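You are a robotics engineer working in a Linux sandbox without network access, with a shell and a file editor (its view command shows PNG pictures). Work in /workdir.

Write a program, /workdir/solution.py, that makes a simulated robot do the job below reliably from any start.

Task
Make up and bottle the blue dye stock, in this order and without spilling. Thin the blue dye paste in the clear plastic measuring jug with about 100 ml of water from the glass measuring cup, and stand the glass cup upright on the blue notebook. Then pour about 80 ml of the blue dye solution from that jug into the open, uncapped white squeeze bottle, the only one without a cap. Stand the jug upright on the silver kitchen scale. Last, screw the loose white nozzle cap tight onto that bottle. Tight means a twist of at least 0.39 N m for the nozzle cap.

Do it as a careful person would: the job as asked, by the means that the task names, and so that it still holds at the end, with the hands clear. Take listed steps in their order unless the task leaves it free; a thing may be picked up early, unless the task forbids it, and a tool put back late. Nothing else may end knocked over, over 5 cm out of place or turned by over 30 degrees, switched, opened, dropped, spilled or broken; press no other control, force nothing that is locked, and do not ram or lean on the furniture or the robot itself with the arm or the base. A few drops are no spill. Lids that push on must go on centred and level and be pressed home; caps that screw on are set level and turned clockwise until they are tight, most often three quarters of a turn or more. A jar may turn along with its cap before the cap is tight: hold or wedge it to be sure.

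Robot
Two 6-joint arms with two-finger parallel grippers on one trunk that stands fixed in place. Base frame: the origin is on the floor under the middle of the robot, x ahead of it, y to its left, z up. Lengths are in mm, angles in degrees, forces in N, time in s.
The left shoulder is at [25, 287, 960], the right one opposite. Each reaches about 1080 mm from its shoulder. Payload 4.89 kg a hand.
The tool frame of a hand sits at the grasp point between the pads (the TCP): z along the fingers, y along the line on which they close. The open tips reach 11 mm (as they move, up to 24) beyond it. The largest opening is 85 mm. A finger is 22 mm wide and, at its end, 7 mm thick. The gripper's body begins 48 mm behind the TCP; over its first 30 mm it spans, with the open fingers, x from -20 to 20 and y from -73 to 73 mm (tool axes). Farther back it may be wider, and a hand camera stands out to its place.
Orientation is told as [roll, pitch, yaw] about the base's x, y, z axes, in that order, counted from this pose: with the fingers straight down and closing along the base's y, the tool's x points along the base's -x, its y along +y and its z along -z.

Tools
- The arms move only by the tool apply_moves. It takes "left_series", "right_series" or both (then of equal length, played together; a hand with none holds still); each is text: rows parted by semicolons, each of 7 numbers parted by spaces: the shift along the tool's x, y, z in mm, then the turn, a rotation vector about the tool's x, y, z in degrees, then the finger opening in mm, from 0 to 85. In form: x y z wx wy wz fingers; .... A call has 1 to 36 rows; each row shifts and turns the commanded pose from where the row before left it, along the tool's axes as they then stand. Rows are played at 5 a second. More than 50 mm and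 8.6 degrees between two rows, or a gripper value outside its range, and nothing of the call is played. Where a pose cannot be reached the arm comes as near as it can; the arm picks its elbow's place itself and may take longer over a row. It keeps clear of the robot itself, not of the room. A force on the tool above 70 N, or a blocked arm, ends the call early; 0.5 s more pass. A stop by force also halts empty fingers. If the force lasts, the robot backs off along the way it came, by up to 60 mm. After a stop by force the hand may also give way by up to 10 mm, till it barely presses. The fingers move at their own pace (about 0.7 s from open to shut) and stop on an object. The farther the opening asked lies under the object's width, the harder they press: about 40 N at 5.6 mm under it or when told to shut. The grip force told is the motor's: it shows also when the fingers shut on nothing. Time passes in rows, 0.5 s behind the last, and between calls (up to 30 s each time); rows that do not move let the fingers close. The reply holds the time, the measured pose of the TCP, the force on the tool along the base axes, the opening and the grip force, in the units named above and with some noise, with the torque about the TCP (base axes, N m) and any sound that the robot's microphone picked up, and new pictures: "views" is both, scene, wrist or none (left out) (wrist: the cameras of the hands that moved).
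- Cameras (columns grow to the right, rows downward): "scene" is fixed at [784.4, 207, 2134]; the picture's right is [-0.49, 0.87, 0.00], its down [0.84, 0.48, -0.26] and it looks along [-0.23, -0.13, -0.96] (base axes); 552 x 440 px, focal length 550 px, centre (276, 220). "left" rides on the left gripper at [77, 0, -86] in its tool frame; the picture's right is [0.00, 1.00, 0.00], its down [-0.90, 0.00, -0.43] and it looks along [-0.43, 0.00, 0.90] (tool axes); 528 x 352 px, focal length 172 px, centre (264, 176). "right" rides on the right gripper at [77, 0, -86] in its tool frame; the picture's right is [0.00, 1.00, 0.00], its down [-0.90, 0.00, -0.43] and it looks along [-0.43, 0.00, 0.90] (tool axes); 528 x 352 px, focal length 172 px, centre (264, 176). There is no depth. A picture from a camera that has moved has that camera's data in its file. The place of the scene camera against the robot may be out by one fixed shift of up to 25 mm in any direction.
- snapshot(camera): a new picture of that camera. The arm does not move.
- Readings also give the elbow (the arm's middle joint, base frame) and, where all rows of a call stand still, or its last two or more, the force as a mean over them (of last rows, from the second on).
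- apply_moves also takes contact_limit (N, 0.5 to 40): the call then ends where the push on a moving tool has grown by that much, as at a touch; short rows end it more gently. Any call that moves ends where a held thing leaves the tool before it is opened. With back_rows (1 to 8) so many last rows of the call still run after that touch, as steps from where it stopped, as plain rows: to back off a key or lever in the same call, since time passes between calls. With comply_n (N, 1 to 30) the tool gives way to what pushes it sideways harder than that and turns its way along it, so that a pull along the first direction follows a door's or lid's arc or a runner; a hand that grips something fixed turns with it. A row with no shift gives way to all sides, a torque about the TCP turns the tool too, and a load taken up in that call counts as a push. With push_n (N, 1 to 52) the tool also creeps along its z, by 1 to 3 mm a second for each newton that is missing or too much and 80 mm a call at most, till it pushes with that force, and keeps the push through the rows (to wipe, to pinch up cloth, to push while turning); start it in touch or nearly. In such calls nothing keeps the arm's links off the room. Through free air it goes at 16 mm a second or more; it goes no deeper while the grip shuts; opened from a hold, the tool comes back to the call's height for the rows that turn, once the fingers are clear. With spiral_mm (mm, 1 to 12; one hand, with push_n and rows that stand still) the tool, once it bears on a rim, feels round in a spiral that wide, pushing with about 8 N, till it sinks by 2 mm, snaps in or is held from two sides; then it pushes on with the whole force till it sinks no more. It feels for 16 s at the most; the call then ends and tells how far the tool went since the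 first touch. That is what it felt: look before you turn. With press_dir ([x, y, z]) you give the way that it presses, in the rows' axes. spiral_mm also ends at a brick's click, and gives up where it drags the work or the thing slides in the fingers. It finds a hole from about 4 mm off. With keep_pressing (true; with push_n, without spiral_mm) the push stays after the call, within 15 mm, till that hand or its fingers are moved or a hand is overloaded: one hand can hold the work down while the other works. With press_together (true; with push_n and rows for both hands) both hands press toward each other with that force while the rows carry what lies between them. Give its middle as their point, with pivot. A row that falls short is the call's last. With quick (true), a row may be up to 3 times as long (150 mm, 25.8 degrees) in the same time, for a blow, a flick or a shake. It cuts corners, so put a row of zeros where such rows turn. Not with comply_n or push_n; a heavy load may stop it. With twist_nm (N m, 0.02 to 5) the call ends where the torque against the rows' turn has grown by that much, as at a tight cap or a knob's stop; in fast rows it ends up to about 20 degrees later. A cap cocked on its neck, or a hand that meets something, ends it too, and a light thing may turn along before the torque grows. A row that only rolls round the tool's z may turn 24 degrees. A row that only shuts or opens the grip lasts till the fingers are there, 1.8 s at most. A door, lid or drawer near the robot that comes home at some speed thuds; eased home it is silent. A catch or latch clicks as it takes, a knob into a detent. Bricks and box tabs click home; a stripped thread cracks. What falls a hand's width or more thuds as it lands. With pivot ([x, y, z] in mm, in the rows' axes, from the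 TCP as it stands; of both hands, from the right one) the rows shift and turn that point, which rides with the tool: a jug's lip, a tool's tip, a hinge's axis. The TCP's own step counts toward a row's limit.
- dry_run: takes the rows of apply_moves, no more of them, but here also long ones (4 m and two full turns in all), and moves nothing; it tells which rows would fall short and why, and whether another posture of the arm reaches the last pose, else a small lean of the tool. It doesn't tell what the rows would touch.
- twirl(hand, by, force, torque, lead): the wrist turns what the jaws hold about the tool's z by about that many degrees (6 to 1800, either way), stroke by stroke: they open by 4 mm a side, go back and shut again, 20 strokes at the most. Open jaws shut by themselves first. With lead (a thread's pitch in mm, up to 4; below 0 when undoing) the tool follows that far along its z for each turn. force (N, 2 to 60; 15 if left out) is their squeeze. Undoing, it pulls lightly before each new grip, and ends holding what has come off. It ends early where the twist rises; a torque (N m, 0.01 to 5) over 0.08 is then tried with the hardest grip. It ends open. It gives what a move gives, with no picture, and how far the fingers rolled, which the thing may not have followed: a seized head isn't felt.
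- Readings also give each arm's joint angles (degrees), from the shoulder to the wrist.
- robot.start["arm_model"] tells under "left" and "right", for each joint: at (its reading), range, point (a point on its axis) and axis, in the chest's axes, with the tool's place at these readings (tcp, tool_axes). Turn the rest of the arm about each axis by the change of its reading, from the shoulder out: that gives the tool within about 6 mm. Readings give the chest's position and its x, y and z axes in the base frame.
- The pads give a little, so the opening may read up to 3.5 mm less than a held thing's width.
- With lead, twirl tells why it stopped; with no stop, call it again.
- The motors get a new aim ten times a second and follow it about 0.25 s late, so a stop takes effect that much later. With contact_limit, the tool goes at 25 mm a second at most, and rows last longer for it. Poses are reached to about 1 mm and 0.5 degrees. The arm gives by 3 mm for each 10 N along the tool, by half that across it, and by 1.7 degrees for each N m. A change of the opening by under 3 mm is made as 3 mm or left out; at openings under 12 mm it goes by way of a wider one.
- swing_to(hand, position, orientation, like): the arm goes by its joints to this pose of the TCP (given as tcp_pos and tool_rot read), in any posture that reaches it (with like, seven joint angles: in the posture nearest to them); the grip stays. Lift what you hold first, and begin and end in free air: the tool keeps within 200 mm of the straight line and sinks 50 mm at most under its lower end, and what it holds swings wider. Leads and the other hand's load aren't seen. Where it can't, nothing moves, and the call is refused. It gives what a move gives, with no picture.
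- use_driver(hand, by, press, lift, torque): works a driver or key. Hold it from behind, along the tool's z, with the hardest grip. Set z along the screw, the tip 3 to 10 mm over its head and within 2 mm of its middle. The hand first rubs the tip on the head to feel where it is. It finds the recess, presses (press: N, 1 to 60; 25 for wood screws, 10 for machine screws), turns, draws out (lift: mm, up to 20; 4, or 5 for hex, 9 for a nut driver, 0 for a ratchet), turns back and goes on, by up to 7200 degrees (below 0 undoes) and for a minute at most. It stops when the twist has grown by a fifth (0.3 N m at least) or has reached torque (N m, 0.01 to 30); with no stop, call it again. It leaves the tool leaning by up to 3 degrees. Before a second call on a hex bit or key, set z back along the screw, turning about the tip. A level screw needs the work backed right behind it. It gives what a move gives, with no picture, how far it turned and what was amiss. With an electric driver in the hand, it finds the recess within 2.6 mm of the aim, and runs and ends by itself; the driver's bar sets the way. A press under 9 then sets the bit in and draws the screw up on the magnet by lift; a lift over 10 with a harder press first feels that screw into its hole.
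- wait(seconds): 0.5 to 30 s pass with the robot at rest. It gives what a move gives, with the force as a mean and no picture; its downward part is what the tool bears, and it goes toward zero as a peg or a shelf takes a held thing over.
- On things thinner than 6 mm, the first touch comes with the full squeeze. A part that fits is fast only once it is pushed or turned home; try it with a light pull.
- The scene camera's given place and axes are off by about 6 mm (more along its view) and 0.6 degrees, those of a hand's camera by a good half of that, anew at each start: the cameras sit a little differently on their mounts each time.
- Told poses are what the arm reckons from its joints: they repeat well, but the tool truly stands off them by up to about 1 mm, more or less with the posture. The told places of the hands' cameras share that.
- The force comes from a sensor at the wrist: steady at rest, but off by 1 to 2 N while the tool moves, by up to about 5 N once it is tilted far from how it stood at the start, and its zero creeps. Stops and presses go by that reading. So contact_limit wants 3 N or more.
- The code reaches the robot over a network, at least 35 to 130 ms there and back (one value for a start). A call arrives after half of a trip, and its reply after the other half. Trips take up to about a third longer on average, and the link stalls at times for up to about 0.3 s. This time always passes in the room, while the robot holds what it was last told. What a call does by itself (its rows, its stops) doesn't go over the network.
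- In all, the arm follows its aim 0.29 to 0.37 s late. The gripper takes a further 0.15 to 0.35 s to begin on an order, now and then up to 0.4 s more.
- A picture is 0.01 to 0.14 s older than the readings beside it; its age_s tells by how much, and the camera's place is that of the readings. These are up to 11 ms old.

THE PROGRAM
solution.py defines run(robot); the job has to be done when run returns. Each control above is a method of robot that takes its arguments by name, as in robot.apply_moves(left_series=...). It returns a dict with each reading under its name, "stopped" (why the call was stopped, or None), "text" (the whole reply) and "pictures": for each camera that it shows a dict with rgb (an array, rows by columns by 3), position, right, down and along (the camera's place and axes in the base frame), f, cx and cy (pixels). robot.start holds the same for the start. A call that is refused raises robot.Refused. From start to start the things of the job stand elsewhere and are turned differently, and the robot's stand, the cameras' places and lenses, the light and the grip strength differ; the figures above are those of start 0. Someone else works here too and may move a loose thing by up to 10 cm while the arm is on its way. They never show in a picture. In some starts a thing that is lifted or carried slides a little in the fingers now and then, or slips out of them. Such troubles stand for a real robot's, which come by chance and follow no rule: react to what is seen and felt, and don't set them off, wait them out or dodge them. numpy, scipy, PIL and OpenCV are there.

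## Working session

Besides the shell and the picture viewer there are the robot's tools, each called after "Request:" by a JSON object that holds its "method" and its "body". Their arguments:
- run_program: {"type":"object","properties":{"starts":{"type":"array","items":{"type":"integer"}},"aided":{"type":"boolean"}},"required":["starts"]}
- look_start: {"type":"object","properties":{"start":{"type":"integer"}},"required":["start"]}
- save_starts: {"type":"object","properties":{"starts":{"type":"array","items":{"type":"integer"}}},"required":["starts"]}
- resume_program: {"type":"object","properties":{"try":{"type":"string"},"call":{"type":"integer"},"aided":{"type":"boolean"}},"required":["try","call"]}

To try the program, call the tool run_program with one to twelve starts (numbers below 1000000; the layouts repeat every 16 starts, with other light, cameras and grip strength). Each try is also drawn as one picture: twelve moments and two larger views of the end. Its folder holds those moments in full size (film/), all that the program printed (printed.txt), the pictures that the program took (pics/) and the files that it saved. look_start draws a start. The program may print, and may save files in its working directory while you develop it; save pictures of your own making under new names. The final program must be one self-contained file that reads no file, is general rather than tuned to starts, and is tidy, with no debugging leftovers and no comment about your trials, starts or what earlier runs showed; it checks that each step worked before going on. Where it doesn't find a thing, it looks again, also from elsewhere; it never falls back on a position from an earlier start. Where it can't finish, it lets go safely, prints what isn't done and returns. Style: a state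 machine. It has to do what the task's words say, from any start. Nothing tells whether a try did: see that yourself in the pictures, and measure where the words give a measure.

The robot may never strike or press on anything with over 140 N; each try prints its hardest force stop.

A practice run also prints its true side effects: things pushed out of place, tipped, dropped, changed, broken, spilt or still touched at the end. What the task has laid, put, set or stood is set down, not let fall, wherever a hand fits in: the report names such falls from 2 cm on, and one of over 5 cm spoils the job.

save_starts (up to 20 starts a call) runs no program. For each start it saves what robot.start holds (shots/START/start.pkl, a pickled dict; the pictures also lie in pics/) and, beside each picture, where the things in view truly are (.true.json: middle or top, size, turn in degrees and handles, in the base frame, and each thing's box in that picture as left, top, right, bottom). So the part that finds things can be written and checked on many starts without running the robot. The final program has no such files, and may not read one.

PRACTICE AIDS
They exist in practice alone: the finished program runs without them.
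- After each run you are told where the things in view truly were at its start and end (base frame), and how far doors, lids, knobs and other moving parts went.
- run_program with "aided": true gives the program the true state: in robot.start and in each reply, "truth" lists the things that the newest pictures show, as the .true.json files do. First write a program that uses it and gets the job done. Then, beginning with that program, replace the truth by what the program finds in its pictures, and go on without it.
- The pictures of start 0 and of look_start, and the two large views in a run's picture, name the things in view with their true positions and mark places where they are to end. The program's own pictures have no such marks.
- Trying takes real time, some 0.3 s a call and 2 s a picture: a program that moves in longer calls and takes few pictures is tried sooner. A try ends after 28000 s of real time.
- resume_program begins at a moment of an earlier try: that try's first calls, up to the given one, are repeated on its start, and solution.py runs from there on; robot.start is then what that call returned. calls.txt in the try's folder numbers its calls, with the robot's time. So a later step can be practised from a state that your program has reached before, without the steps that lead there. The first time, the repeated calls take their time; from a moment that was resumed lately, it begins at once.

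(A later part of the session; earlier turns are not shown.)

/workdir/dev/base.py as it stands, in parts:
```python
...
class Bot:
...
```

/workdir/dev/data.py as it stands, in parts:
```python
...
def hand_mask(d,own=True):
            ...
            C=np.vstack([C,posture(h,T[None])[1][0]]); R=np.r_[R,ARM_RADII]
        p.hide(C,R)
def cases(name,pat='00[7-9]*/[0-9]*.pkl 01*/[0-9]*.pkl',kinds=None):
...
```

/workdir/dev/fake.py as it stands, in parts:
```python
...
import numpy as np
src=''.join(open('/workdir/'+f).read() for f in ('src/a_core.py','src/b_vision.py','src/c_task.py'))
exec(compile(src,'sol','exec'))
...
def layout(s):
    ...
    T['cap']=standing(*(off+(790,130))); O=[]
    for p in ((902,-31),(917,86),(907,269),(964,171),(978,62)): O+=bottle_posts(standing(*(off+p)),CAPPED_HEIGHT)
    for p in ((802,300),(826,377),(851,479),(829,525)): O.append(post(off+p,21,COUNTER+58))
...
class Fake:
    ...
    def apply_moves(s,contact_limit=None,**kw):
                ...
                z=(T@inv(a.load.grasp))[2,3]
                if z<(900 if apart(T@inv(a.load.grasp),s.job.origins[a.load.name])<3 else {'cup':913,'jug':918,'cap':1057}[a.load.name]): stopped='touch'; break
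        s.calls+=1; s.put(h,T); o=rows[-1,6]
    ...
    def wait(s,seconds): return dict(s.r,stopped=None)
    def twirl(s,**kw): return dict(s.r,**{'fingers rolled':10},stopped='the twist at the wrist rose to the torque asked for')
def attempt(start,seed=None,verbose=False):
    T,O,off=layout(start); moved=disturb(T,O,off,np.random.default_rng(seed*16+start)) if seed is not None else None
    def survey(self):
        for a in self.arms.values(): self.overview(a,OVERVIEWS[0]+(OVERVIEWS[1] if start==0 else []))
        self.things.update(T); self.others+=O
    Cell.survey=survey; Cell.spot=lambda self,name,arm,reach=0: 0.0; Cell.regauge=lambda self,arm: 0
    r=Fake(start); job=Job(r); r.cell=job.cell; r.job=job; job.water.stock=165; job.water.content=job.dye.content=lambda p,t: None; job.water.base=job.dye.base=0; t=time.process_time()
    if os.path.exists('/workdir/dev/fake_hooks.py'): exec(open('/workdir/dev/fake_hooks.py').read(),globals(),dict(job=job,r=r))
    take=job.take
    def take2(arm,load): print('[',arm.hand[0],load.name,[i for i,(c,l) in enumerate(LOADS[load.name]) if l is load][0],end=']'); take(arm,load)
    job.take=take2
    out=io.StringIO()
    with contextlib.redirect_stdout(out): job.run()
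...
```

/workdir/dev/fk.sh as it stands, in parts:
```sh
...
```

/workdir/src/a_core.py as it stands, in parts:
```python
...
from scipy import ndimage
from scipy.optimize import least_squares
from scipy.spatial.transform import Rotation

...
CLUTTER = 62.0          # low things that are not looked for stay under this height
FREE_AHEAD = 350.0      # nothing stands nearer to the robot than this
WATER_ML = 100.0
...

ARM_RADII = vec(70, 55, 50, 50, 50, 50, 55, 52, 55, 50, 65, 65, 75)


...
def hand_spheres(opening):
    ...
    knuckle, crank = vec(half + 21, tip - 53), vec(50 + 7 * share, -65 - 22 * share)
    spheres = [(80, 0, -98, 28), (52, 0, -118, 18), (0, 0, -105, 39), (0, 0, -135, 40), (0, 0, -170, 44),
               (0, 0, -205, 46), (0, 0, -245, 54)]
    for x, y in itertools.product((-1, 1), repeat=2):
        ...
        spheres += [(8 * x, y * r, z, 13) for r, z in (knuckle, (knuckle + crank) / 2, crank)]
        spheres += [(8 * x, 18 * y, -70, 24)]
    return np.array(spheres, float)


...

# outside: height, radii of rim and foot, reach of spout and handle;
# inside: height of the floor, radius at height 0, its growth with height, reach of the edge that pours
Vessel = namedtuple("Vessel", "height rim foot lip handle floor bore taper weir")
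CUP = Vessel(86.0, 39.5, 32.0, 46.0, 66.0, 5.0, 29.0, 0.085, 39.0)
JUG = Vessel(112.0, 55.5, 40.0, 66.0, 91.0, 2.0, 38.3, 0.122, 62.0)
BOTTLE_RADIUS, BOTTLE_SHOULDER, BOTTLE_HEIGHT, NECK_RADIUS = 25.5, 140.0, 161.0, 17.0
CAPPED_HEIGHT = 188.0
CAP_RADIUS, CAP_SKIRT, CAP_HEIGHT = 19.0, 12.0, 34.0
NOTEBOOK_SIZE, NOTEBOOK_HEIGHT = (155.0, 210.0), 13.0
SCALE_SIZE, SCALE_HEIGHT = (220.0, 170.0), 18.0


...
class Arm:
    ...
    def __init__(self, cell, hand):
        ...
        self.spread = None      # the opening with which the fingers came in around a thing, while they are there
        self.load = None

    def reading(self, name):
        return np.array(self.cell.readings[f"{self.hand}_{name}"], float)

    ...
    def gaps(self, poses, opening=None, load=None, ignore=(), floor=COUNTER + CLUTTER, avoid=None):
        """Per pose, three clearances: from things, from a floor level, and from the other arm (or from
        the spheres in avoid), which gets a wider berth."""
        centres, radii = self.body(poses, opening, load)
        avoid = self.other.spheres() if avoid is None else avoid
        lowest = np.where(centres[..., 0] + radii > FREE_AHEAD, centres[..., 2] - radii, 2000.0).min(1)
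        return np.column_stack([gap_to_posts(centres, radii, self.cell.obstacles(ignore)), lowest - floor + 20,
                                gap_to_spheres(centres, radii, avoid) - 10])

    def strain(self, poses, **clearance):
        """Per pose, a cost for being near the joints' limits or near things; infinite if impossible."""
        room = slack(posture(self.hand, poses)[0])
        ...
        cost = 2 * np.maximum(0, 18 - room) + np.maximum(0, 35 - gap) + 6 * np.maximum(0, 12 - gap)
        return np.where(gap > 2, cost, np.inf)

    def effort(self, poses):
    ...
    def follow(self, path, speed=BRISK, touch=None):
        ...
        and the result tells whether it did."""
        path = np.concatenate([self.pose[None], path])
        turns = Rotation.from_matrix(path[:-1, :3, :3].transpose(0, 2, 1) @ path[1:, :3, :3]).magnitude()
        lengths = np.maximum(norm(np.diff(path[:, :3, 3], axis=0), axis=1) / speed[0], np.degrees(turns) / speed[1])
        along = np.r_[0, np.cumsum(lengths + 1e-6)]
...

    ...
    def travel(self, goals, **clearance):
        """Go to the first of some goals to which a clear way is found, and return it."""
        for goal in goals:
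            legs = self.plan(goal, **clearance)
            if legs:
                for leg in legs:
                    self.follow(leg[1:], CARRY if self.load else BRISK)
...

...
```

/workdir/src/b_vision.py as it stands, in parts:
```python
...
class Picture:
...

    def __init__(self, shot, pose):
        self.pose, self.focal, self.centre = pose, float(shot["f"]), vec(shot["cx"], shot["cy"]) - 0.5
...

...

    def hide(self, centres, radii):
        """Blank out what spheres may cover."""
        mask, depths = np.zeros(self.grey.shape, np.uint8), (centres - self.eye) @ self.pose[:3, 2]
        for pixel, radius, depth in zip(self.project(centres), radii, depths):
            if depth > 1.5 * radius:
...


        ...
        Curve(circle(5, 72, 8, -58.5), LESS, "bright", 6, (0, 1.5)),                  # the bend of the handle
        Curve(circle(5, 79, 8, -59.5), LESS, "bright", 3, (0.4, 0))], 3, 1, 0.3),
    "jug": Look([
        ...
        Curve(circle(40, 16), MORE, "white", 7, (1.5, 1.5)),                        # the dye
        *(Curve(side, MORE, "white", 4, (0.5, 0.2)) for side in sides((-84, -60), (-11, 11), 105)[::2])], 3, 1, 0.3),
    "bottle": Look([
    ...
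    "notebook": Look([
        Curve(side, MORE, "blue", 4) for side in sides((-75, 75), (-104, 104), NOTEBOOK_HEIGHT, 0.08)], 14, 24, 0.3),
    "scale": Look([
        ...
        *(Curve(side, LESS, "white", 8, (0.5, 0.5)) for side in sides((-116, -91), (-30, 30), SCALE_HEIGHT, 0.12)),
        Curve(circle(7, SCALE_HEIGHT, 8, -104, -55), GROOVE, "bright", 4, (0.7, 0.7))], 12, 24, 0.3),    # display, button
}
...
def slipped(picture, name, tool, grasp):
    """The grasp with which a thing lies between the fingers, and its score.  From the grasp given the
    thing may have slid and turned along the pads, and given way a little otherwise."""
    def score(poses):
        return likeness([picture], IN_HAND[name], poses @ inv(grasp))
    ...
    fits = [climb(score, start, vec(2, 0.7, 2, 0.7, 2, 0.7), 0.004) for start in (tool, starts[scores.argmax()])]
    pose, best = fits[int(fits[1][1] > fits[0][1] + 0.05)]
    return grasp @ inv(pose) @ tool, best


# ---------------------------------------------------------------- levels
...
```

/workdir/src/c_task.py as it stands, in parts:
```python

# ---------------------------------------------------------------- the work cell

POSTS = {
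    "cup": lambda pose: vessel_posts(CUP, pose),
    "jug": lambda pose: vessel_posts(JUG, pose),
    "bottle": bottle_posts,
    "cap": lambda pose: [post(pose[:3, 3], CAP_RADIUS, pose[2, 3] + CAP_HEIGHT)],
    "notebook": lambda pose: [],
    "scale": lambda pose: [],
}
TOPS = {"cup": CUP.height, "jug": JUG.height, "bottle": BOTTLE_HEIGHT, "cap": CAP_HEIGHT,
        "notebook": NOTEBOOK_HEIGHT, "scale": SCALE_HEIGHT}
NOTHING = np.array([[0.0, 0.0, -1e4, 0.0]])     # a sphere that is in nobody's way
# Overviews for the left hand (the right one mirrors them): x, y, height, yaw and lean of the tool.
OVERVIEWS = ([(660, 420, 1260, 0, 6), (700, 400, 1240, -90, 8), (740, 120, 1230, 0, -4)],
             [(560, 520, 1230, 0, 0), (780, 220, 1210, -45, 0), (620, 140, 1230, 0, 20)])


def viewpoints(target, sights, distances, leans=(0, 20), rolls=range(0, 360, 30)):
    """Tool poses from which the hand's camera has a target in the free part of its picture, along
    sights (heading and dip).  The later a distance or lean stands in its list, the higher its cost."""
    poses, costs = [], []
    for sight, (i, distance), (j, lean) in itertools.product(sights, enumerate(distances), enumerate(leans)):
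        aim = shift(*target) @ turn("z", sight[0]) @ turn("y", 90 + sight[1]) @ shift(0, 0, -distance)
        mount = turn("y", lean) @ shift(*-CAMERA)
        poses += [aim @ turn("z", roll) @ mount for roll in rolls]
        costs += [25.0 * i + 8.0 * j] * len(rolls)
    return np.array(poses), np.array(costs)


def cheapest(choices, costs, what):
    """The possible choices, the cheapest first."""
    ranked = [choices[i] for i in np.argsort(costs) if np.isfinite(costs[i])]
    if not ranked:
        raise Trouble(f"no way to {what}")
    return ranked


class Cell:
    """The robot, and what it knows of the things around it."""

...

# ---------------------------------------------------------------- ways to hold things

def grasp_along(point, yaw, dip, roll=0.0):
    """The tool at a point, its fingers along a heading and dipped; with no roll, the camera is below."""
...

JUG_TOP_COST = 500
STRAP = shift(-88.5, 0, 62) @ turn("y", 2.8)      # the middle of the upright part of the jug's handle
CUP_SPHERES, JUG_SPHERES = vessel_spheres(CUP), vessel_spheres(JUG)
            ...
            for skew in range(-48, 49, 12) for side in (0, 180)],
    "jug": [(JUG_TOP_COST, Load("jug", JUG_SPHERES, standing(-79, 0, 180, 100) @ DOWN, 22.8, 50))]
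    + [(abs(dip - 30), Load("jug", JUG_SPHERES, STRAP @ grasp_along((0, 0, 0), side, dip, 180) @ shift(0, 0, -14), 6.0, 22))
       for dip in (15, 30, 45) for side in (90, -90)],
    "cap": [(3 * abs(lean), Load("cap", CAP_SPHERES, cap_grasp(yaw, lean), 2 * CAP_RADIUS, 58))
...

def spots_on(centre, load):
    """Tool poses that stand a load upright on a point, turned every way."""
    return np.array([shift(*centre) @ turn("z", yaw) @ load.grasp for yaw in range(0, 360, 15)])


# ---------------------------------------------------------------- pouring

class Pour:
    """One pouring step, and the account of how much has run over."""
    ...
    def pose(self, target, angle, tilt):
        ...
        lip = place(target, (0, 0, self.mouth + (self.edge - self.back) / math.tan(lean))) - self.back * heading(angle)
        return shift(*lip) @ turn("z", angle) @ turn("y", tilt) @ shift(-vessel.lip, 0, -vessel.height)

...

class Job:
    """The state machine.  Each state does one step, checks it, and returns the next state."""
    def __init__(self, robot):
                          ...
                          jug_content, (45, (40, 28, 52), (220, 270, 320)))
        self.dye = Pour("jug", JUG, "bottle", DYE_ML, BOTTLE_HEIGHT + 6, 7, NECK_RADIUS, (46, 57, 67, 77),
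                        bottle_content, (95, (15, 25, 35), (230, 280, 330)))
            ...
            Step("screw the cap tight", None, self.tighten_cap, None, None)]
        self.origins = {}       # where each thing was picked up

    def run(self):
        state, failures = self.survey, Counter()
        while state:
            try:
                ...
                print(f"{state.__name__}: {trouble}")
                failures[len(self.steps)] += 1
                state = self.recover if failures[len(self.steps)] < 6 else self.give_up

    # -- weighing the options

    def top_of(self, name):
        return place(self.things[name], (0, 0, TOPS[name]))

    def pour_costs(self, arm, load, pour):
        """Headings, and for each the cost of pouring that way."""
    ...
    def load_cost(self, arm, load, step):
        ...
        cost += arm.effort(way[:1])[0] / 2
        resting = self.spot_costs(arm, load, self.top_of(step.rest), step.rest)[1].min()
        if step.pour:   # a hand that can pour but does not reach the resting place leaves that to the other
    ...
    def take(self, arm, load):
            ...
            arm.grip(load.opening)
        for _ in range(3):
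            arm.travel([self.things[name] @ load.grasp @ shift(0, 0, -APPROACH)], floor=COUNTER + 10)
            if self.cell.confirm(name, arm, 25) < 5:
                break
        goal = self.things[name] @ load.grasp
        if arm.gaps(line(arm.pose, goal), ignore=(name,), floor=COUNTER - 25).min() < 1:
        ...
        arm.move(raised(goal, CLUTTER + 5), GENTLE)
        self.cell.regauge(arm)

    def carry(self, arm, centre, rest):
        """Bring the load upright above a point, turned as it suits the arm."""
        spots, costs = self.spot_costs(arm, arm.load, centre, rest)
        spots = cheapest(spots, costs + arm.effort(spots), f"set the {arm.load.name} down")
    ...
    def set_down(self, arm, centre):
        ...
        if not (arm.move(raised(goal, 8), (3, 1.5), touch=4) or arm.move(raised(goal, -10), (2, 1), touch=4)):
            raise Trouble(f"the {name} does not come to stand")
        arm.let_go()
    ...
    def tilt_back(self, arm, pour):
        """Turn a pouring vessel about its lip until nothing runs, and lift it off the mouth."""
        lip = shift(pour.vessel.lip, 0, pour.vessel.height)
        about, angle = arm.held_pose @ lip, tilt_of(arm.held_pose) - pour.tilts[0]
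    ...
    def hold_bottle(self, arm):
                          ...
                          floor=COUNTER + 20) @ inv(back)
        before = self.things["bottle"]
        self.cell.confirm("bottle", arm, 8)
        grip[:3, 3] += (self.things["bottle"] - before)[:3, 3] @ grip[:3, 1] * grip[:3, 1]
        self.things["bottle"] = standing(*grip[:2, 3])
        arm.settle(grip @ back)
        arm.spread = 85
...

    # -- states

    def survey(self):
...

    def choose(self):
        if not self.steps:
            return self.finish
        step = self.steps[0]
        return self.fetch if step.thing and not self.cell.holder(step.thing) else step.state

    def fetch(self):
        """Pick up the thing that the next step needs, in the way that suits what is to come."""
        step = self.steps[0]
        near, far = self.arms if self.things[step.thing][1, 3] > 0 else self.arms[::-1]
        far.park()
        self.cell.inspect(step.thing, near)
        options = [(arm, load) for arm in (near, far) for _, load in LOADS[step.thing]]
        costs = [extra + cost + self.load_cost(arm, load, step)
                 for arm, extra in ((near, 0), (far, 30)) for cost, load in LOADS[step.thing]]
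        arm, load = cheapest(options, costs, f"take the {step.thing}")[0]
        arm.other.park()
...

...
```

View /workdir/dev/a.png

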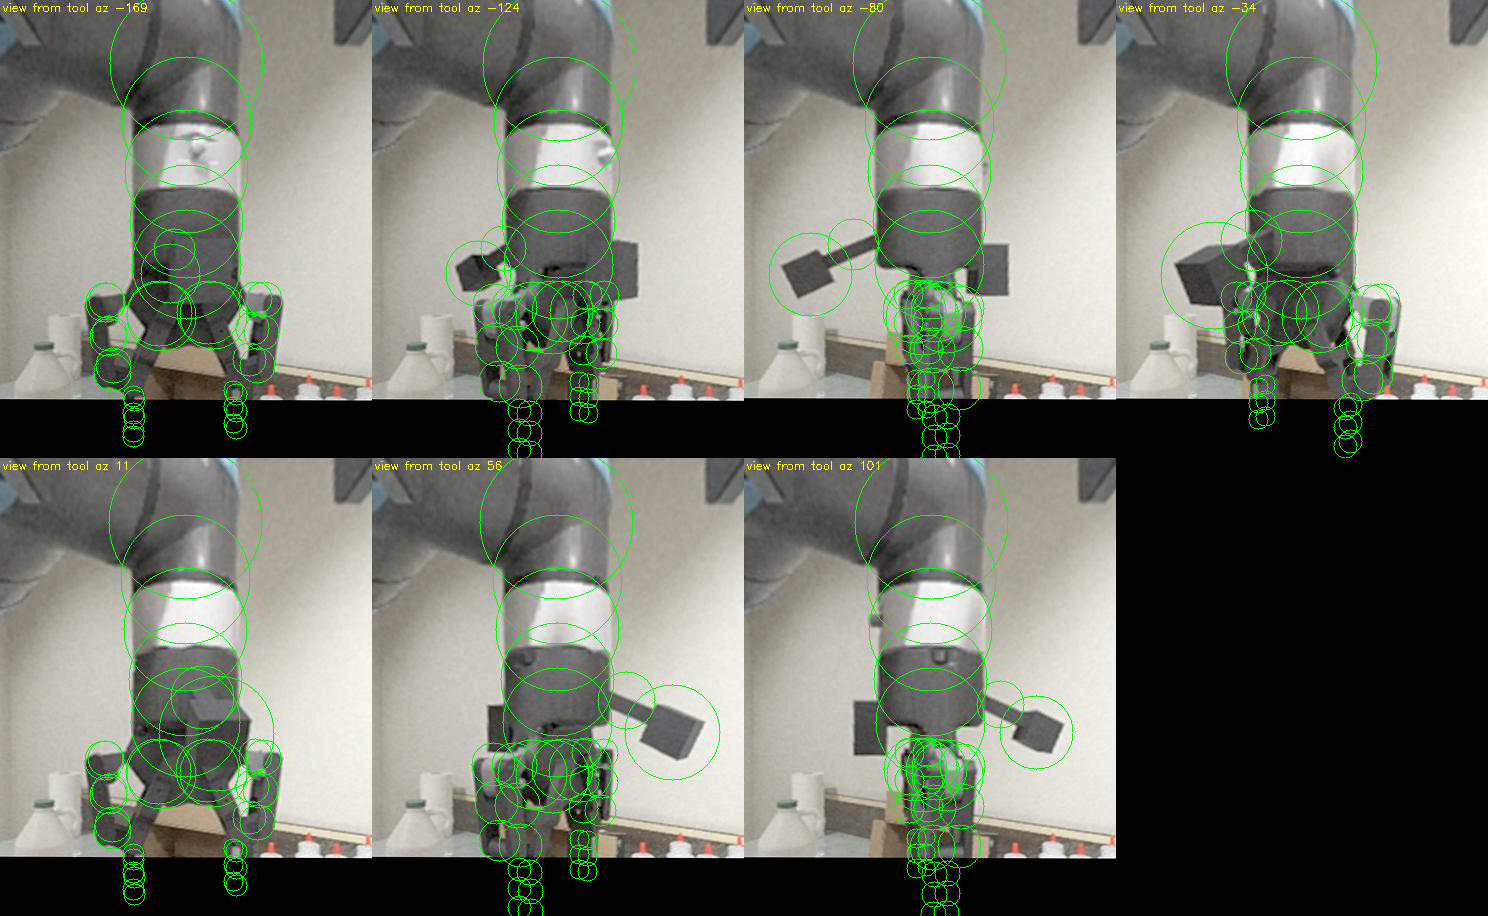

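```bash
cd /workdir && cp -r src src_v2 && python3 - <<'E'
def sub(s,a,b,n=1):
    assert s.count(a)>=1,a
    assert n!=1 or s.count(a)==1,(a,s.count(a))
    return s.replace(a,b)
s=open('src/a_core.py').read()
s=sub(s,"from scipy.optimize import least_squares\n","")
s=sub(s,"""    spheres = [(80, 0, -98, 28), (52, 0, -118, 18), (0, 0, -105, 39), (0, 0, -135, 40), (0, 0, -170, 44),
               (0, 0, -205, 46), (0, 0, -245, 54)]""","""    spheres = [(82, 0, -97, 25), (52, 0, -115, 16), (0, 0, -105, 39), (0, 0, -135, 40), (0, 0, -170, 44),
               (0, 0, -205, 46), (0, 0, -245, 54)]""")
s=sub(s,"        spheres += [(8 * x, 18 * y, -70, 24)]\n","        spheres += [(8 * x, 18 * y, -70, 24), (-40, 11 * y, 9 * x - 101, 18)]\n")
s=sub(s,"ARM_RADII = vec(70, 55, 50, 50, 50, 50, 55, 52, 55, 50, 65, 65, 75)\n","ARM_RADII = vec(70, 55, 50, 50, 50, 50, 55, 52, 55, 50, 65, 65, 75)     # the first seven make the forearm\n")
s=sub(s,"""# outside: height, radii of rim and foot, reach of spout and handle;
# inside: height of the floor, radius at height 0, its growth with height, reach of the edge that pours
Vessel = namedtuple("Vessel", "height rim foot lip handle floor bore taper weir")
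CUP = Vessel(86.0, 39.5, 32.0, 46.0, 66.0, 5.0, 29.0, 0.085, 39.0)
JUG = Vessel(112.0, 55.5, 40.0, 66.0, 91.0, 2.0, 38.3, 0.122, 62.0)
""","""# outside: height, radii of rim and foot, reach and height of the spout's lip, reach of the handle;
# inside: height of the floor, radius at height 0, its growth with height, reach of the edge that pours
Vessel = namedtuple("Vessel", "height rim foot lip lip_height handle floor bore taper weir")
CUP = Vessel(86.0, 39.5, 32.0, 47.5, 85.0, 66.0, 5.0, 29.0, 0.085, 39.0)
JUG = Vessel(112.0, 55.5, 40.0, 65.3, 109.0, 91.0, 2.0, 38.3, 0.122, 62.0)
""")
s=sub(s,"""NOTEBOOK_SIZE, NOTEBOOK_HEIGHT = (155.0, 210.0), 13.0
SCALE_SIZE, SCALE_HEIGHT = (220.0, 170.0), 18.0
""","""NOTEBOOK_HEIGHT, SCALE_HEIGHT = 13.0, 18.0
""")
s=sub(s,"""        self.load = None

    def reading""","""        self.load = None
        self.misses = []        # tool poses at which something has gone wrong

    def reading""")
s=sub(s,'''        """Per pose, three clearances: from things, from a floor level, and from the other arm (or from
        the spheres in avoid), which gets a wider berth."""
''','''        """Per pose, four clearances: from things, from a floor level, from the other arm (or from the
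        spheres in avoid), and between the hand and its own forearm.  The arms get a wider berth."""
''')
s=sub(s,"""        return np.column_stack([gap_to_posts(centres, radii, self.cell.obstacles(ignore)), lowest - floor + 20,
                                gap_to_spheres(centres, radii, avoid) - 10])
""","""        hand = len(radii) - len(ARM_RADII)
        own = np.min([norm(centres[:, :hand] - centres[:, [k]], axis=2) - radii[:hand] - radii[k]
                      for k in range(hand, hand + 7, 2)], axis=(0, 2))
        return np.column_stack([gap_to_posts(centres, radii, self.cell.obstacles(ignore)), lowest - floor + 20,
                                gap_to_spheres(centres, radii, avoid) - 10, own - 14])
""")
s=sub(s,'''        """Per pose, a cost for being near the joints' limits or near things; infinite if impossible."""''','''        """Per pose, a cost for being near the joints' limits, things or earlier misses; infinite if impossible."""''')
s=sub(s,"""        return np.where(gap > 2, cost, np.inf)
""","""        for miss in self.misses:
            turned = Rotation.from_matrix(miss[:3, :3].T @ poses[:, :3, :3]).magnitude()
            cost += 50 * np.maximum(0, 1 - turned - norm(poses[:, :3, 3] - miss[:3, 3], axis=1) / 100)
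        return np.where(gap > 2, cost, np.inf)
""")
s=sub(s,"""        path = np.concatenate([self.pose[None], path])
""","""        path = np.concatenate([self.pose[None], path])
        self.cell.last_aim = self, path[-1]
""")
s=sub(s,"""        for goal in goals:
            legs = self.plan(goal, **clearance)
""","""        for goal in goals:
            self.cell.last_aim = self, goal
            legs = self.plan(goal, **clearance)
""")
open('src/a_core.py','w').write(s)

s=open('src/b_vision.py').read()
s=sub(s,'''    def hide(self, centres, radii):
        """Blank out what spheres may cover."""
        mask, depths = np.zeros(self.grey.shape, np.uint8), (centres - self.eye) @ self.pose[:3, 2]
        for pixel, radius, depth in zip(self.project(centres), radii, depths):''','''    def hide(self, spheres):
        """Blank out what spheres may cover."""
        mask, depths = np.zeros(self.grey.shape, np.uint8), (spheres[:, :3] - self.eye) @ self.pose[:3, 2]
        for pixel, radius, depth in zip(self.project(spheres[:, :3]), spheres[:, 3], depths):''')
s=sub(s,'(0.4, 0))], 3, 1, 0.3)','(0.4, 0))], 3, 1, 0.35)')
s=sub(s,'105)[::2])], 3, 1, 0.3)','105)[::2])], 3, 1, 0.4)')
s=sub(s,'0.08)], 14, 24, 0.3)','0.08)], 14, 24, 0.5)')
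s=sub(s,'(0.7, 0.7))], 12, 24, 0.3)','(0.7, 0.7))], 12, 24, 0.4)')
s=sub(s,'''    """The grasp with which a thing lies between the fingers, and its score.  From the grasp given the
    thing may have slid and turned along the pads, and given way a little otherwise."""''','''    """The grasp with which a thing lies between the fingers, and its score.  From the grasp given the
    thing may have slid and turned along the pads, and given way a little otherwise; that grasp is
    kept unless another one fits clearly better."""''')
s=sub(s,'''    pose, best = fits[int(fits[1][1] > fits[0][1] + 0.05)]
    return grasp @ inv(pose) @ tool, best
''','''    pose, best = fits[int(fits[1][1] > fits[0][1] + 0.05)]
    before = score(tool[None])[0]
    return (grasp @ inv(pose) @ tool, best) if best > max(before + 0.08, 0.3) else (grasp, before)
''')
open('src/b_vision.py','w').write(s)
E
sed -i 's/p.hide(C,R)/p.hide(np.c_[C,R])/' dev/data.py
python3 - <<'E'
s=open('/workdir/src/c_task.py').read()
head='''

# ---------------------------------------------------------------- the work cell

POSTS = {
    "cup": lambda pose: vessel_posts(CUP, pose),
    "jug": lambda pose: vessel_posts(JUG, pose),
    "bottle": bottle_posts,
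    "cap": lambda pose: [post(pose[:3, 3], CAP_RADIUS, pose[2, 3] + CAP_HEIGHT)],
    "notebook": lambda pose: [],
    "scale": lambda pose: [],
}
TOPS = {"notebook": NOTEBOOK_HEIGHT, "scale": SCALE_HEIGHT, "jug": JUG.height, "cup": CUP.height,
        "bottle": BOTTLE_HEIGHT, "cap": CAP_HEIGHT}
RESTS = {"notebook": (75, 104), "scale": (91, 84)}      # half the sizes of the tops on which things can stand
WORK_AREA = (730, 50, COUNTER), (260, 640)              # its middle, and how far it reaches along x and y
NOTHING = np.array([[0.0, 0.0, -1e4, 0.0]])             # a sphere that is in nobody's way
# Overviews for the left hand (the right one mirrors them): x, y, height, yaw and lean of the tool.
OVERVIEWS = ([(660, 420, 1260, 0, 6), (700, 400, 1240, -90, 8), (740, 120, 1230, 0, -4)],
             [(560, 520, 1230, 0, 0), (780, 220, 1210, -45, 0), (620, 140, 1230, 0, 20)])


def viewpoints(target, sights, distances, leans=(0, 20), rolls=range(0, 360, 30)):
    """Tool poses from which the hand's camera has a target in the free part of its picture, along
    sights (heading and dip).  The later a distance or lean stands in its list, the higher its cost."""
    poses, costs = [], []
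    for sight, (i, distance), (j, lean) in itertools.product(sights, enumerate(distances), enumerate(leans)):
        aim = shift(*target) @ turn("z", sight[0]) @ turn("y", 90 + sight[1]) @ shift(0, 0, -distance)
        mount = turn("y", lean) @ shift(*-CAMERA)
        poses += [aim @ turn("z", roll) @ mount for roll in rolls]
        costs += [25.0 * i + 8.0 * j] * len(rolls)
    return np.array(poses), np.array(costs)


def spots_on(centre, load):
    """Tool poses that stand a load upright on a point, turned every way."""
    return np.array([shift(*centre) @ turn("z", yaw) @ load.grasp for yaw in range(0, 360, 15)])


def cheapest(choices, costs, what):
    """The possible choices, the cheapest first."""
    ranked = [choices[i] for i in np.argsort(costs) if np.isfinite(costs[i])]
    if not ranked:
        raise Trouble(f"no way to {what}")
    return ranked


class Cell:
    """The robot, and what it knows of the things around it."""

    def __init__(self, robot):
        self.robot, self.readings = robot, dict(robot.start)
        self.arms = {hand: Arm(self, hand) for hand in HANDS}
        self.last_aim = None    # the arm that was sent somewhere last, and the pose
        self.mounts = dict.fromkeys(HANDS, NOMINAL_MOUNT)
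        self.finger_views = {hand: [] for hand in HANDS}
        self.things = {}        # the poses of the things of the job that are found and not in a hand
        self.origins = {}       # where each thing was picked up
        self.capped = []        # the poses of the other bottles
        self.doubts = {}        # for a thing, the last pose that a second look did not bear out
        self.mirages = []       # names and poses of things that were not found on a closer look

    def call(self, method, **arguments):
        try:
            reply = getattr(self.robot, method)(**arguments)
        except self.robot.Refused as refusal:
            raise Trouble(f"{method} was refused: {refusal}") from None
        self.readings.update(reply)
        return reply

    def holder(self, name):
        return next((arm for arm in self.arms.values() if arm.load and arm.load.name == name), None)

    def top_of(self, name):
        return place(self.things[name], (0, 0, TOPS[name]))

    def posts(self, ignore=()):
        groups = [POSTS[name](pose) for name, pose in self.things.items() if name not in ignore]
        return sum(groups + [bottle_posts(pose, CAPPED_HEIGHT) for pose in self.capped], [])

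    def obstacles(self, ignore=()):
        """The known things, and wide posts for whatever may stand behind and beside those of the job."""
        known = [pose[:2, 3] for pose in (*self.things.values(), *self.origins.values())]
        if not known:
            return self.posts(ignore)
        right, (back, left) = np.min(known, 0)[1] - 110, np.max(known, 0) + 110
        back, top = max(back, min((pose[0, 3] for pose in self.capped), default=0)), COUNTER + TALL
        return self.posts(ignore) + [post((back + 3000, 0), 3000, top), post((back - 100, max(left, 560) + 200), 200, top),
                                     post((back - 100, min(right, -560) - 200), 200, top)]

    # -- seeing

    def picture(self, arm):
        """A new picture of a hand's camera.  The first ones with open fingers tell how the camera sits."""
        picture, views = Picture(self.call("snapshot", camera=arm.hand)["pictures"][arm.hand]), self.finger_views[arm.hand]
        if arm.opening > 84 and len(views) < 8:
            views.append(picture)
            self.mounts[arm.hand] = true_mount(views)
        picture.pose = arm.pose @ self.mounts[arm.hand]
        return picture

    def view(self, arm, depth):
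        """A new picture in which the parts of the robot up to a depth are blanked out."""
        picture, spheres = self.picture(arm), np.vstack([arm.spheres(), arm.other.spheres()])
        picture.hide(spheres[norm(spheres[:, :3] - picture.eye, axis=1) < depth])
        return picture

    def overview(self, arm, views):
        """Pictures of the counter from high above it."""
        side, shots = 1 if arm.hand == "left" else -1, []
        for x, y, z, yaw, lean in views:
            arm.travel([standing(x, side * y, side * yaw, z) @ turn("y", lean) @ DOWN], floor=COUNTER + TALL - 20)
            shots.append((self.view(arm, 300), arm.pose))
        arm.park()
        for picture, tool in shots:
            picture.pose = tool @ self.mounts[arm.hand]
        return [picture for picture, _ in shots]

    def search(self, name, pictures, spots, belief=None):
        """The pose at which pictures show a thing standing near one of some spots, or None."""
        spots[:, 2] = COUNTER
        for rest in set(RESTS) & set(self.things) - {name}:
            spots[(np.abs(place(inv(self.things[rest]), spots)[:, :2]) < RESTS[rest]).all(1), 2] += TOPS[rest]
        if name not in RESTS:
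            spots = spots[gap_to_posts(spots[:, None], 10, self.posts((name,))) > 0]
        found = sightings(pictures, LOOKS[name], spots, 4 if belief is None else 2, belief)
        found = [(score - 0.15 * sum(kind == name and apart(pose, mirage) < 30 for kind, mirage in self.mirages), pose)
                 for score, pose in found if score > LOOKS[name].least]
        return max(found, key=lambda sighting: sighting[0])[1] if found else None

    def survey(self, views):
        """Look over the counter for the things that are not found yet, and for those to keep clear of."""
        pictures = [picture for arm in self.arms.values() for picture in self.overview(arm, views)]
        self.capped += [pose for pose in capped_bottles(pictures) if all(apart(pose, other) > 25 for other in self.capped)]
        for name in TOPS:
            pose = self.things[name] if name in self.things else self.search(name, pictures, grid(*WORK_AREA, LOOKS[name].step + 2))
            if pose is not None:
                self.things[name] = pose

    def spot(self, name, arm, reach=130.0):
        """The pose at which a hand's camera sees a thing near where it is believed to be, or None."""
        belief, depth = self.things[name], norm(place(arm.pose, CAMERA) - self.top_of(name)) + 40
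        return self.search(name, [self.view(arm, depth)], grid(belief[:3, 3], (reach, reach), LOOKS[name].step), belief)

    def confirm(self, name, arm, tolerance):
        """Check that a thing is still where it was, and correct its place across the line of sight.
        A place that has been doubted once and found again since is not doubted anew."""
        belief, pose = self.things[name], self.spot(name, arm)
        if pose is not None:
            across = np.cross(UP, belief[:3, 3] - place(arm.pose, CAMERA))
            aside = (pose - belief)[:3, 3] @ across * across / (across @ across + 1e-6)
            if max(norm(aside), apart(pose, belief) / 3) < tolerance and abs(wrap(yaw_of(pose) - yaw_of(belief))) < 12:
                self.things[name] = shift(*aside) @ belief
                return
        if name not in self.doubts or apart(belief, self.doubts[name]) > 5:
            self.doubts[name], self.things[name] = belief, belief if pose is None else pose
            raise Trouble(f"the {name} is not where it was seen")

    def inspect(self, name, arm):
        """Find out exactly where a thing stands, from close above it; where it does not show, look from higher up."""
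        close, far = (130, 165, 200, 240, 290), (280, 240, 200)
        distances = close
        for _ in range(5):
            poses, costs = viewpoints(self.top_of(name), [(0, 90)], distances)
            costs += arm.strain(poses, floor=COUNTER + CAPPED_HEIGHT - 60) + arm.effort(poses)
            arm.travel(cheapest(poses, costs, f"look at the {name}")[:8])
            belief, pose = self.things[name], self.spot(name, arm, 130 if distances is close else 200)
            if pose is None and distances is far:
                break
            self.things[name] = belief if pose is None else pose
            if pose is not None and distances is close and apart(pose, belief) < 20:
                return pose
            distances = far if pose is None else close
        self.mirages.append((name, self.things.pop(name)))
        raise Trouble(f"the {name} is not found")

    def scout(self, name, arm):
        """Carry the load upright to where the hand's camera sees a thing past it, and check that it is there."""
        centre, picture = self.top_of(name), self.view(arm, 250)
        poses = np.concatenate([spots_on(centre + reach * heading(angle) + height * UP, arm.load)
                                for angle in range(0, 360, 45) for reach, height in ((90, 140), (160, 90), (230, 150))])
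        outline = place(self.things[name], np.vstack([curve.points for curve in LOOKS[name].curves]))
        hidden = np.isnan(picture.values("bright", np.array([place(arm.pose @ inv(pose), outline) for pose in poses])))
        costs = 200 * hidden.mean(1) + norm(poses[:, :3, 3] - centre, axis=1) / 10 + arm.strain(poses) + arm.effort(poses)
        arm.travel(cheapest(poses, costs, f"look at the {name}")[:8])
        self.confirm(name, arm, 10)

    def regauge(self, arm):
        """See how the load lies in the hand now."""
        grasp, _ = slipped(self.picture(arm), arm.load.name, arm.pose, arm.load.grasp)
        arm.load = arm.load._replace(grasp=grasp)
'''
i=s.index('\n\n# ---------------------------------------------------------------- ways to hold things')
s=head+s[i:]
def sub(s,a,b,n=1):
    assert s.count(a)>=1,a
    assert n!=1 or s.count(a)==1,(a,s.count(a))
    return s.replace(a,b)
s=sub(s,'''

def spots_on(centre, load):
    """Tool poses that stand a load upright on a point, turned every way."""
    return np.array([shift(*centre) @ turn("z", yaw) @ load.grasp for yaw in range(0, 360, 15)])


# ---------------------------------------------------------------- pouring''','''

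# ---------------------------------------------------------------- pouring''')
s=sub(s,'JUG_TOP_COST = 500\nSTRAP = shift(-88.5, 0, 62) @ turn("y", 2.8)      # the middle of the upright part of the jug\'s handle','STRAP = shift(-88.5, 0, 76) @ turn("y", 2.8)      # on the upright part of the jug\'s handle')
s=sub(s,'[(JUG_TOP_COST, Load','[(0, Load')
s=sub(s,'+ [(abs(dip - 30), Load("jug"','+ [(80 + abs(dip - 25), Load("jug"')
s=sub(s,'for dip in (15, 30, 45) for side','for dip in (12, 25, 38) for side')
s=sub(s,'shift(-vessel.lip, 0, -vessel.height)','shift(-vessel.lip, 0, -vessel.lip_height)')
s=sub(s,'lip = shift(pour.vessel.lip, 0, pour.vessel.height)','lip = shift(pour.vessel.lip, 0, pour.vessel.lip_height)')
s=sub(s,'BOTTLE_HEIGHT + 6, 7, NECK_RADIUS','BOTTLE_HEIGHT + 6, 6, NECK_RADIUS')
s=sub(s,"        self.origins = {}       # where each thing was picked up\n\n    def run",
"        self.failures = Counter()       # by the number of steps that were left\n        self.overviews = itertools.cycle(OVERVIEWS)\n        self.turner = None              # the arm that has set the cap on the bottle\n\n    def run")
s=sub(s,'''        state, failures = self.survey, Counter()
''','''        state = self.choose
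''')
s=sub(s,'''                failures[len(self.steps)] += 1
                state = self.recover if failures[len(self.steps)] < 6 else self.give_up
''','''                arm, aim = self.cell.last_aim
                arm.misses.append(aim)
                self.failures[len(self.steps)] += 1
                state = self.recover if self.failures[len(self.steps)] < 8 else self.give_up
''')
s=sub(s,'''    def top_of(self, name):
        return place(self.things[name], (0, 0, TOPS[name]))

    def pour_costs''','''    def pour_costs''')
j=s.index('class Job:'); s=s[:j]+s[j:].replace('self.top_of(','self.cell.top_of(').replace('self.origins','self.cell.origins')
s=sub(s,'''        for _ in range(3):
            arm.travel([self.things[name] @ load.grasp @ shift(0, 0, -APPROACH)], floor=COUNTER + 10)
            if self.cell.confirm(name, arm, 25) < 5:
                break
''','''        arm.travel([self.things[name] @ load.grasp @ shift(0, 0, -APPROACH)], floor=COUNTER + 10)
        self.cell.confirm(name, arm, 5)
''')
s=sub(s,'''            raise Trouble(f"the {name} does not come to stand")''','''            arm.move(raised(goal, CLUTTER), GENTLE)
            raise Trouble(f"the {name} does not come to stand")''')
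s=sub(s,'''        before = self.things["bottle"]
        self.cell.confirm("bottle", arm, 8)
        grip[:3, 3] += (self.things["bottle"] - before)[:3, 3] @ grip[:3, 1] * grip[:3, 1]
        self.things["bottle"] = standing(*grip[:2, 3])
''','''        self.cell.confirm("bottle", arm, 6)
        grip[:2, 3] = self.things["bottle"][:2, 3]
''')
s=sub(s,'''    def survey(self):
        self.cell.survey()
        return self.choose

    def choose(self):
        if not self.steps:
            return self.finish
        step = self.steps[0]
        return self.fetch if step.thing and not self.cell.holder(step.thing) else step.state
''','''    def choose(self):
        if not self.steps:
            return self.finish
        if self.missing():
            return self.survey
        step = self.steps[0]
        return self.fetch if step.thing and not self.cell.holder(step.thing) else step.state

    def survey(self):
        """Look over the counter with empty hands, each time from other places."""
        self.empty_hands()
        self.cell.survey(next(self.overviews))
        if self.missing():
            raise Trouble(f"not found: {', '.join(self.missing())}")
        return self.choose
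''')
s=sub(s,'''    # -- states
''','''    def empty_hands(self):
        """Put what is held back where it came from."""
        for arm in self.arms:
            if arm.load:
                self.put_back(arm)
                self.free_hands()

    def missing(self):
        """The things that the steps ahead need and that are not found."""
        needed = {name for step in self.steps for name in (step.thing, step.rest) if name}
        return [name for name in TOPS if name in needed and name not in self.things and not self.cell.holder(name)]

    # -- states
''')
s=sub(s,'''        cell.confirm(pour.target, watcher, 12)
        arm.travel([ready])
        cell.confirm(pour.target, watcher, 4)
        self.things[pour.target] = target
        if pour.base is None:
            pour.base = pour.content(cell.picture(watcher), target)
        if pour.base is None:
            raise Trouble(f"the level in the {pour.target} is not seen")
''','''        cell.confirm(pour.target, watcher, 8)
        arm.travel([ready])
        cell.confirm(pour.target, watcher, 5)
        watched, self.things[pour.target] = self.things[pour.target], target
        if pour.base is None:
            pour.base = pour.content(cell.picture(watcher), watched)
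''')
s=sub(s,"pour.account(pour.content(cell.picture(watcher), target), before, tilt)","pour.account(pour.content(cell.picture(watcher), watched), before, tilt)")
s=sub(s,'''        self.carry(arm, self.cell.top_of(step.rest), step.rest)
        cell.confirm(step.rest, arm, 20)
        self.set_down(arm, self.cell.top_of(step.rest))
''','''        cell.regauge(arm)
        cell.scout(step.rest, arm)
        self.carry(arm, cell.top_of(step.rest), step.rest)
        self.set_down(arm, cell.top_of(step.rest))
''')
s=sub(s,'''        self.carry(arm, self.cell.top_of("bottle") + 15 * UP, "bottle")
        cell.confirm("bottle", arm, 8)
        cell.regauge(arm)
        seat = shift(*self.cell.top_of("bottle")) @ turn("z", yaw_of(arm.held_pose)) @ arm.load.grasp
        arm.move(raised(seat, 8), GENTLE)
        arm.settle(raised(seat, 8), 0.3)
        if not arm.move(raised(seat, -12), (1, 1), touch=4):
            raise Trouble("the cap does not meet the neck")
        self.things["cap"], arm.load = arm.held_pose, None
        arm.grip(arm.spread)
''','''        cell.inspect("bottle", arm)
        self.carry(arm, cell.top_of("bottle") - 20 * UP, "bottle")
        mouth = shift(*cell.top_of("bottle")) @ turn("z", yaw_of(arm.held_pose))
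        for height in (20, 6):
            cell.regauge(arm)
            arm.move(raised(mouth, height) @ arm.load.grasp, GENTLE)
        cell.regauge(arm)
        arm.settle(raised(mouth, 6) @ arm.load.grasp, 0.3)
        if not arm.move(raised(mouth, -12) @ arm.load.grasp, (1, 1), touch=4):
            arm.move(raised(arm.pose, 40), GENTLE)
            raise Trouble("the cap does not meet the neck")
        self.things["cap"], grasp, arm.load = arm.held_pose, arm.load.grasp, None
        arm.grip(arm.spread)
        slipped(cell.picture(arm), "cap", arm.pose, grasp)
''')
s=sub(s,'''        self.free_hands()
        return self.choose if self.things else self.survey
''','''        self.free_hands()
        if self.failures[len(self.steps)] % 3 == 0:
            self.empty_hands()
        return self.choose
''')
s=sub(s,'''            for arm in self.arms:
                if arm.load:
                    self.put_back(arm)
            self.free_hands()
        except''','''            self.empty_hands()
        except''')
open('/workdir/src/c_task.py','w').write(s)
s=open('/workdir/src/a_core.py').read()
s=sub(s,"FREE_AHEAD =","TALL = 260.0            # the height of things that may stand around the work area\nFREE_AHEAD =")
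open('/workdir/src/a_core.py','w').write(s)
s=open('/workdir/src/b_vision.py').read()
s=sub(s,"def __init__(self, shot, pose):","def __init__(self, shot, pose=np.eye(4)):")
open('/workdir/src/b_vision.py','w').write(s)
E
python3 - <<'E'
s=open('/workdir/dev/fake.py').read()
s=s.replace("O+=bottle_posts(standing(*(off+p)),CAPPED_HEIGHT)","O+=bottle_posts(standing(*(off+p)),CAPPED_HEIGHT)")
s=s.replace("s.job.origins","s.job.cell.origins")
a=s.index("    def survey(self):"); b=s.index("    r=Fake(start)")
s=s[:a]+'''    def survey(self,views):
        for a in self.arms.values(): self.overview(a,OVERVIEWS[0]+(OVERVIEWS[1] if start==0 else []))
        self.things.update(T); self.capped=[standing(*(off+p)) for p in ((902,-31),(917,86),(907,269),(964,171))]
    Cell.survey=survey; Cell.spot=lambda self,name,arm,reach=0: self.things[name]; Cell.regauge=lambda self,arm: 0
    G=globals(); G['true_mount']=lambda v: NOMINAL_MOUNT; G['slipped']=lambda p,n,t,g: (g,1)
'''+s[b:]
s=s.replace("def twirl(s,**kw): return dict(s.r,**{'fingers rolled':10},stopped='the twist at the wrist rose to the torque asked for')","def twirl(s,**kw):\n        s.tw=getattr(s,'tw',0)+1; return dict(s.r,**{'fingers rolled':10 if s.tw>3 else 140},stopped='the twist at the wrist rose to the torque asked for' if s.tw>3 else None)")
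open('/workdir/dev/fake.py','w').write(s)
E
ls /workdir/dev/fake_hooks.py; cd /workdir; time sh dev/fk.sh
```

```text
0 None None None rows 1241 calls 118 cpu 9.5 [ l cup 12][ r jug 0][ l cap 65]done
1 None None None rows 1108 calls 111 cpu 9.8 [ l cup 8][ r jug 0][ l cap 3]done
2 None None None rows 1166 calls 114 cpu 9.8 [ l cup 8][ r jug 4][ l cap 17]done
3 None None None rows 1042 calls 103 cpu 7.1 [ l cup 12][ r jug 0]pour: no clear way to the bottle | pour: no clear way to the bottle | pour: no clear way to the bottle | [ r jug 0]pour: no clear way to the bottle | pour: no clear
4 None None None rows 1009 calls 102 cpu 7.9 [ l cup 8][ r jug 0]pour: no clear way to the bottle | pour: no clear way to the bottle | pour: no clear way to the bottle | [ r jug 0]pour: no clear way to the bottle | pour: no clear 
5 None None None rows 1122 calls 112 cpu 12.2 [ l cup 8][ r jug 0][ l cap 42]done
6 None None None rows 1215 calls 121 cpu 13.3 [ l cup 2][ r jug 4][ l cap 33]done
7 None None None rows 1153 calls 115 cpu 15.7 [ l cup 8][ r jug 0][ l cap 4]done
8 None None None rows 1200 calls 112 cpu 10.1 [ l cup 6][ r jug 0][ l cap 65]done
9 None None None rows 1145 calls 114 cpu 11.0 [ l cup 8][ r jug 0][ l cap 8]done
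10 None None None rows 1127 calls 112 cpu 10.0 [ l cup 8][ r jug 0][ l cap 23]done
11 None None None rows 1164 calls 114 cpu 12.8 [ l cup 8][ r jug 0][ l cap 28]done
12 None None None rows 1073 calls 104 cpu 8.3 [ l cup 4][ r jug 0]pour: no clear way to the bottle | pour: no clear way to the bottle | pour: no clear way to the bottle | [ r jug 0]pour: no clear way to the bottle | pour: no clear
13 None None None rows 1065 calls 103 cpu 7.5 [ l cup 8][ r jug 0]pour: no clear way to the bottle | pour: no clear way to the bottle | pour: no clear way to the bottle | [ r jug 0]pour: no clear way to the bottle | pour: no clear
14 None None None rows 1128 calls 112 cpu 10.1 [ l cup 8][ r jug 0][ l cap 112]done
15 None None None rows 1161 calls 114 cpu 12.7 [ l cup 8][ r jug 0][ l cap 30]donels: cannot access '/workdir/dev/fake_hooks.py': No such file or directory

real	1m26.671s
user	2m48.143s
sys	0m1.460s
```

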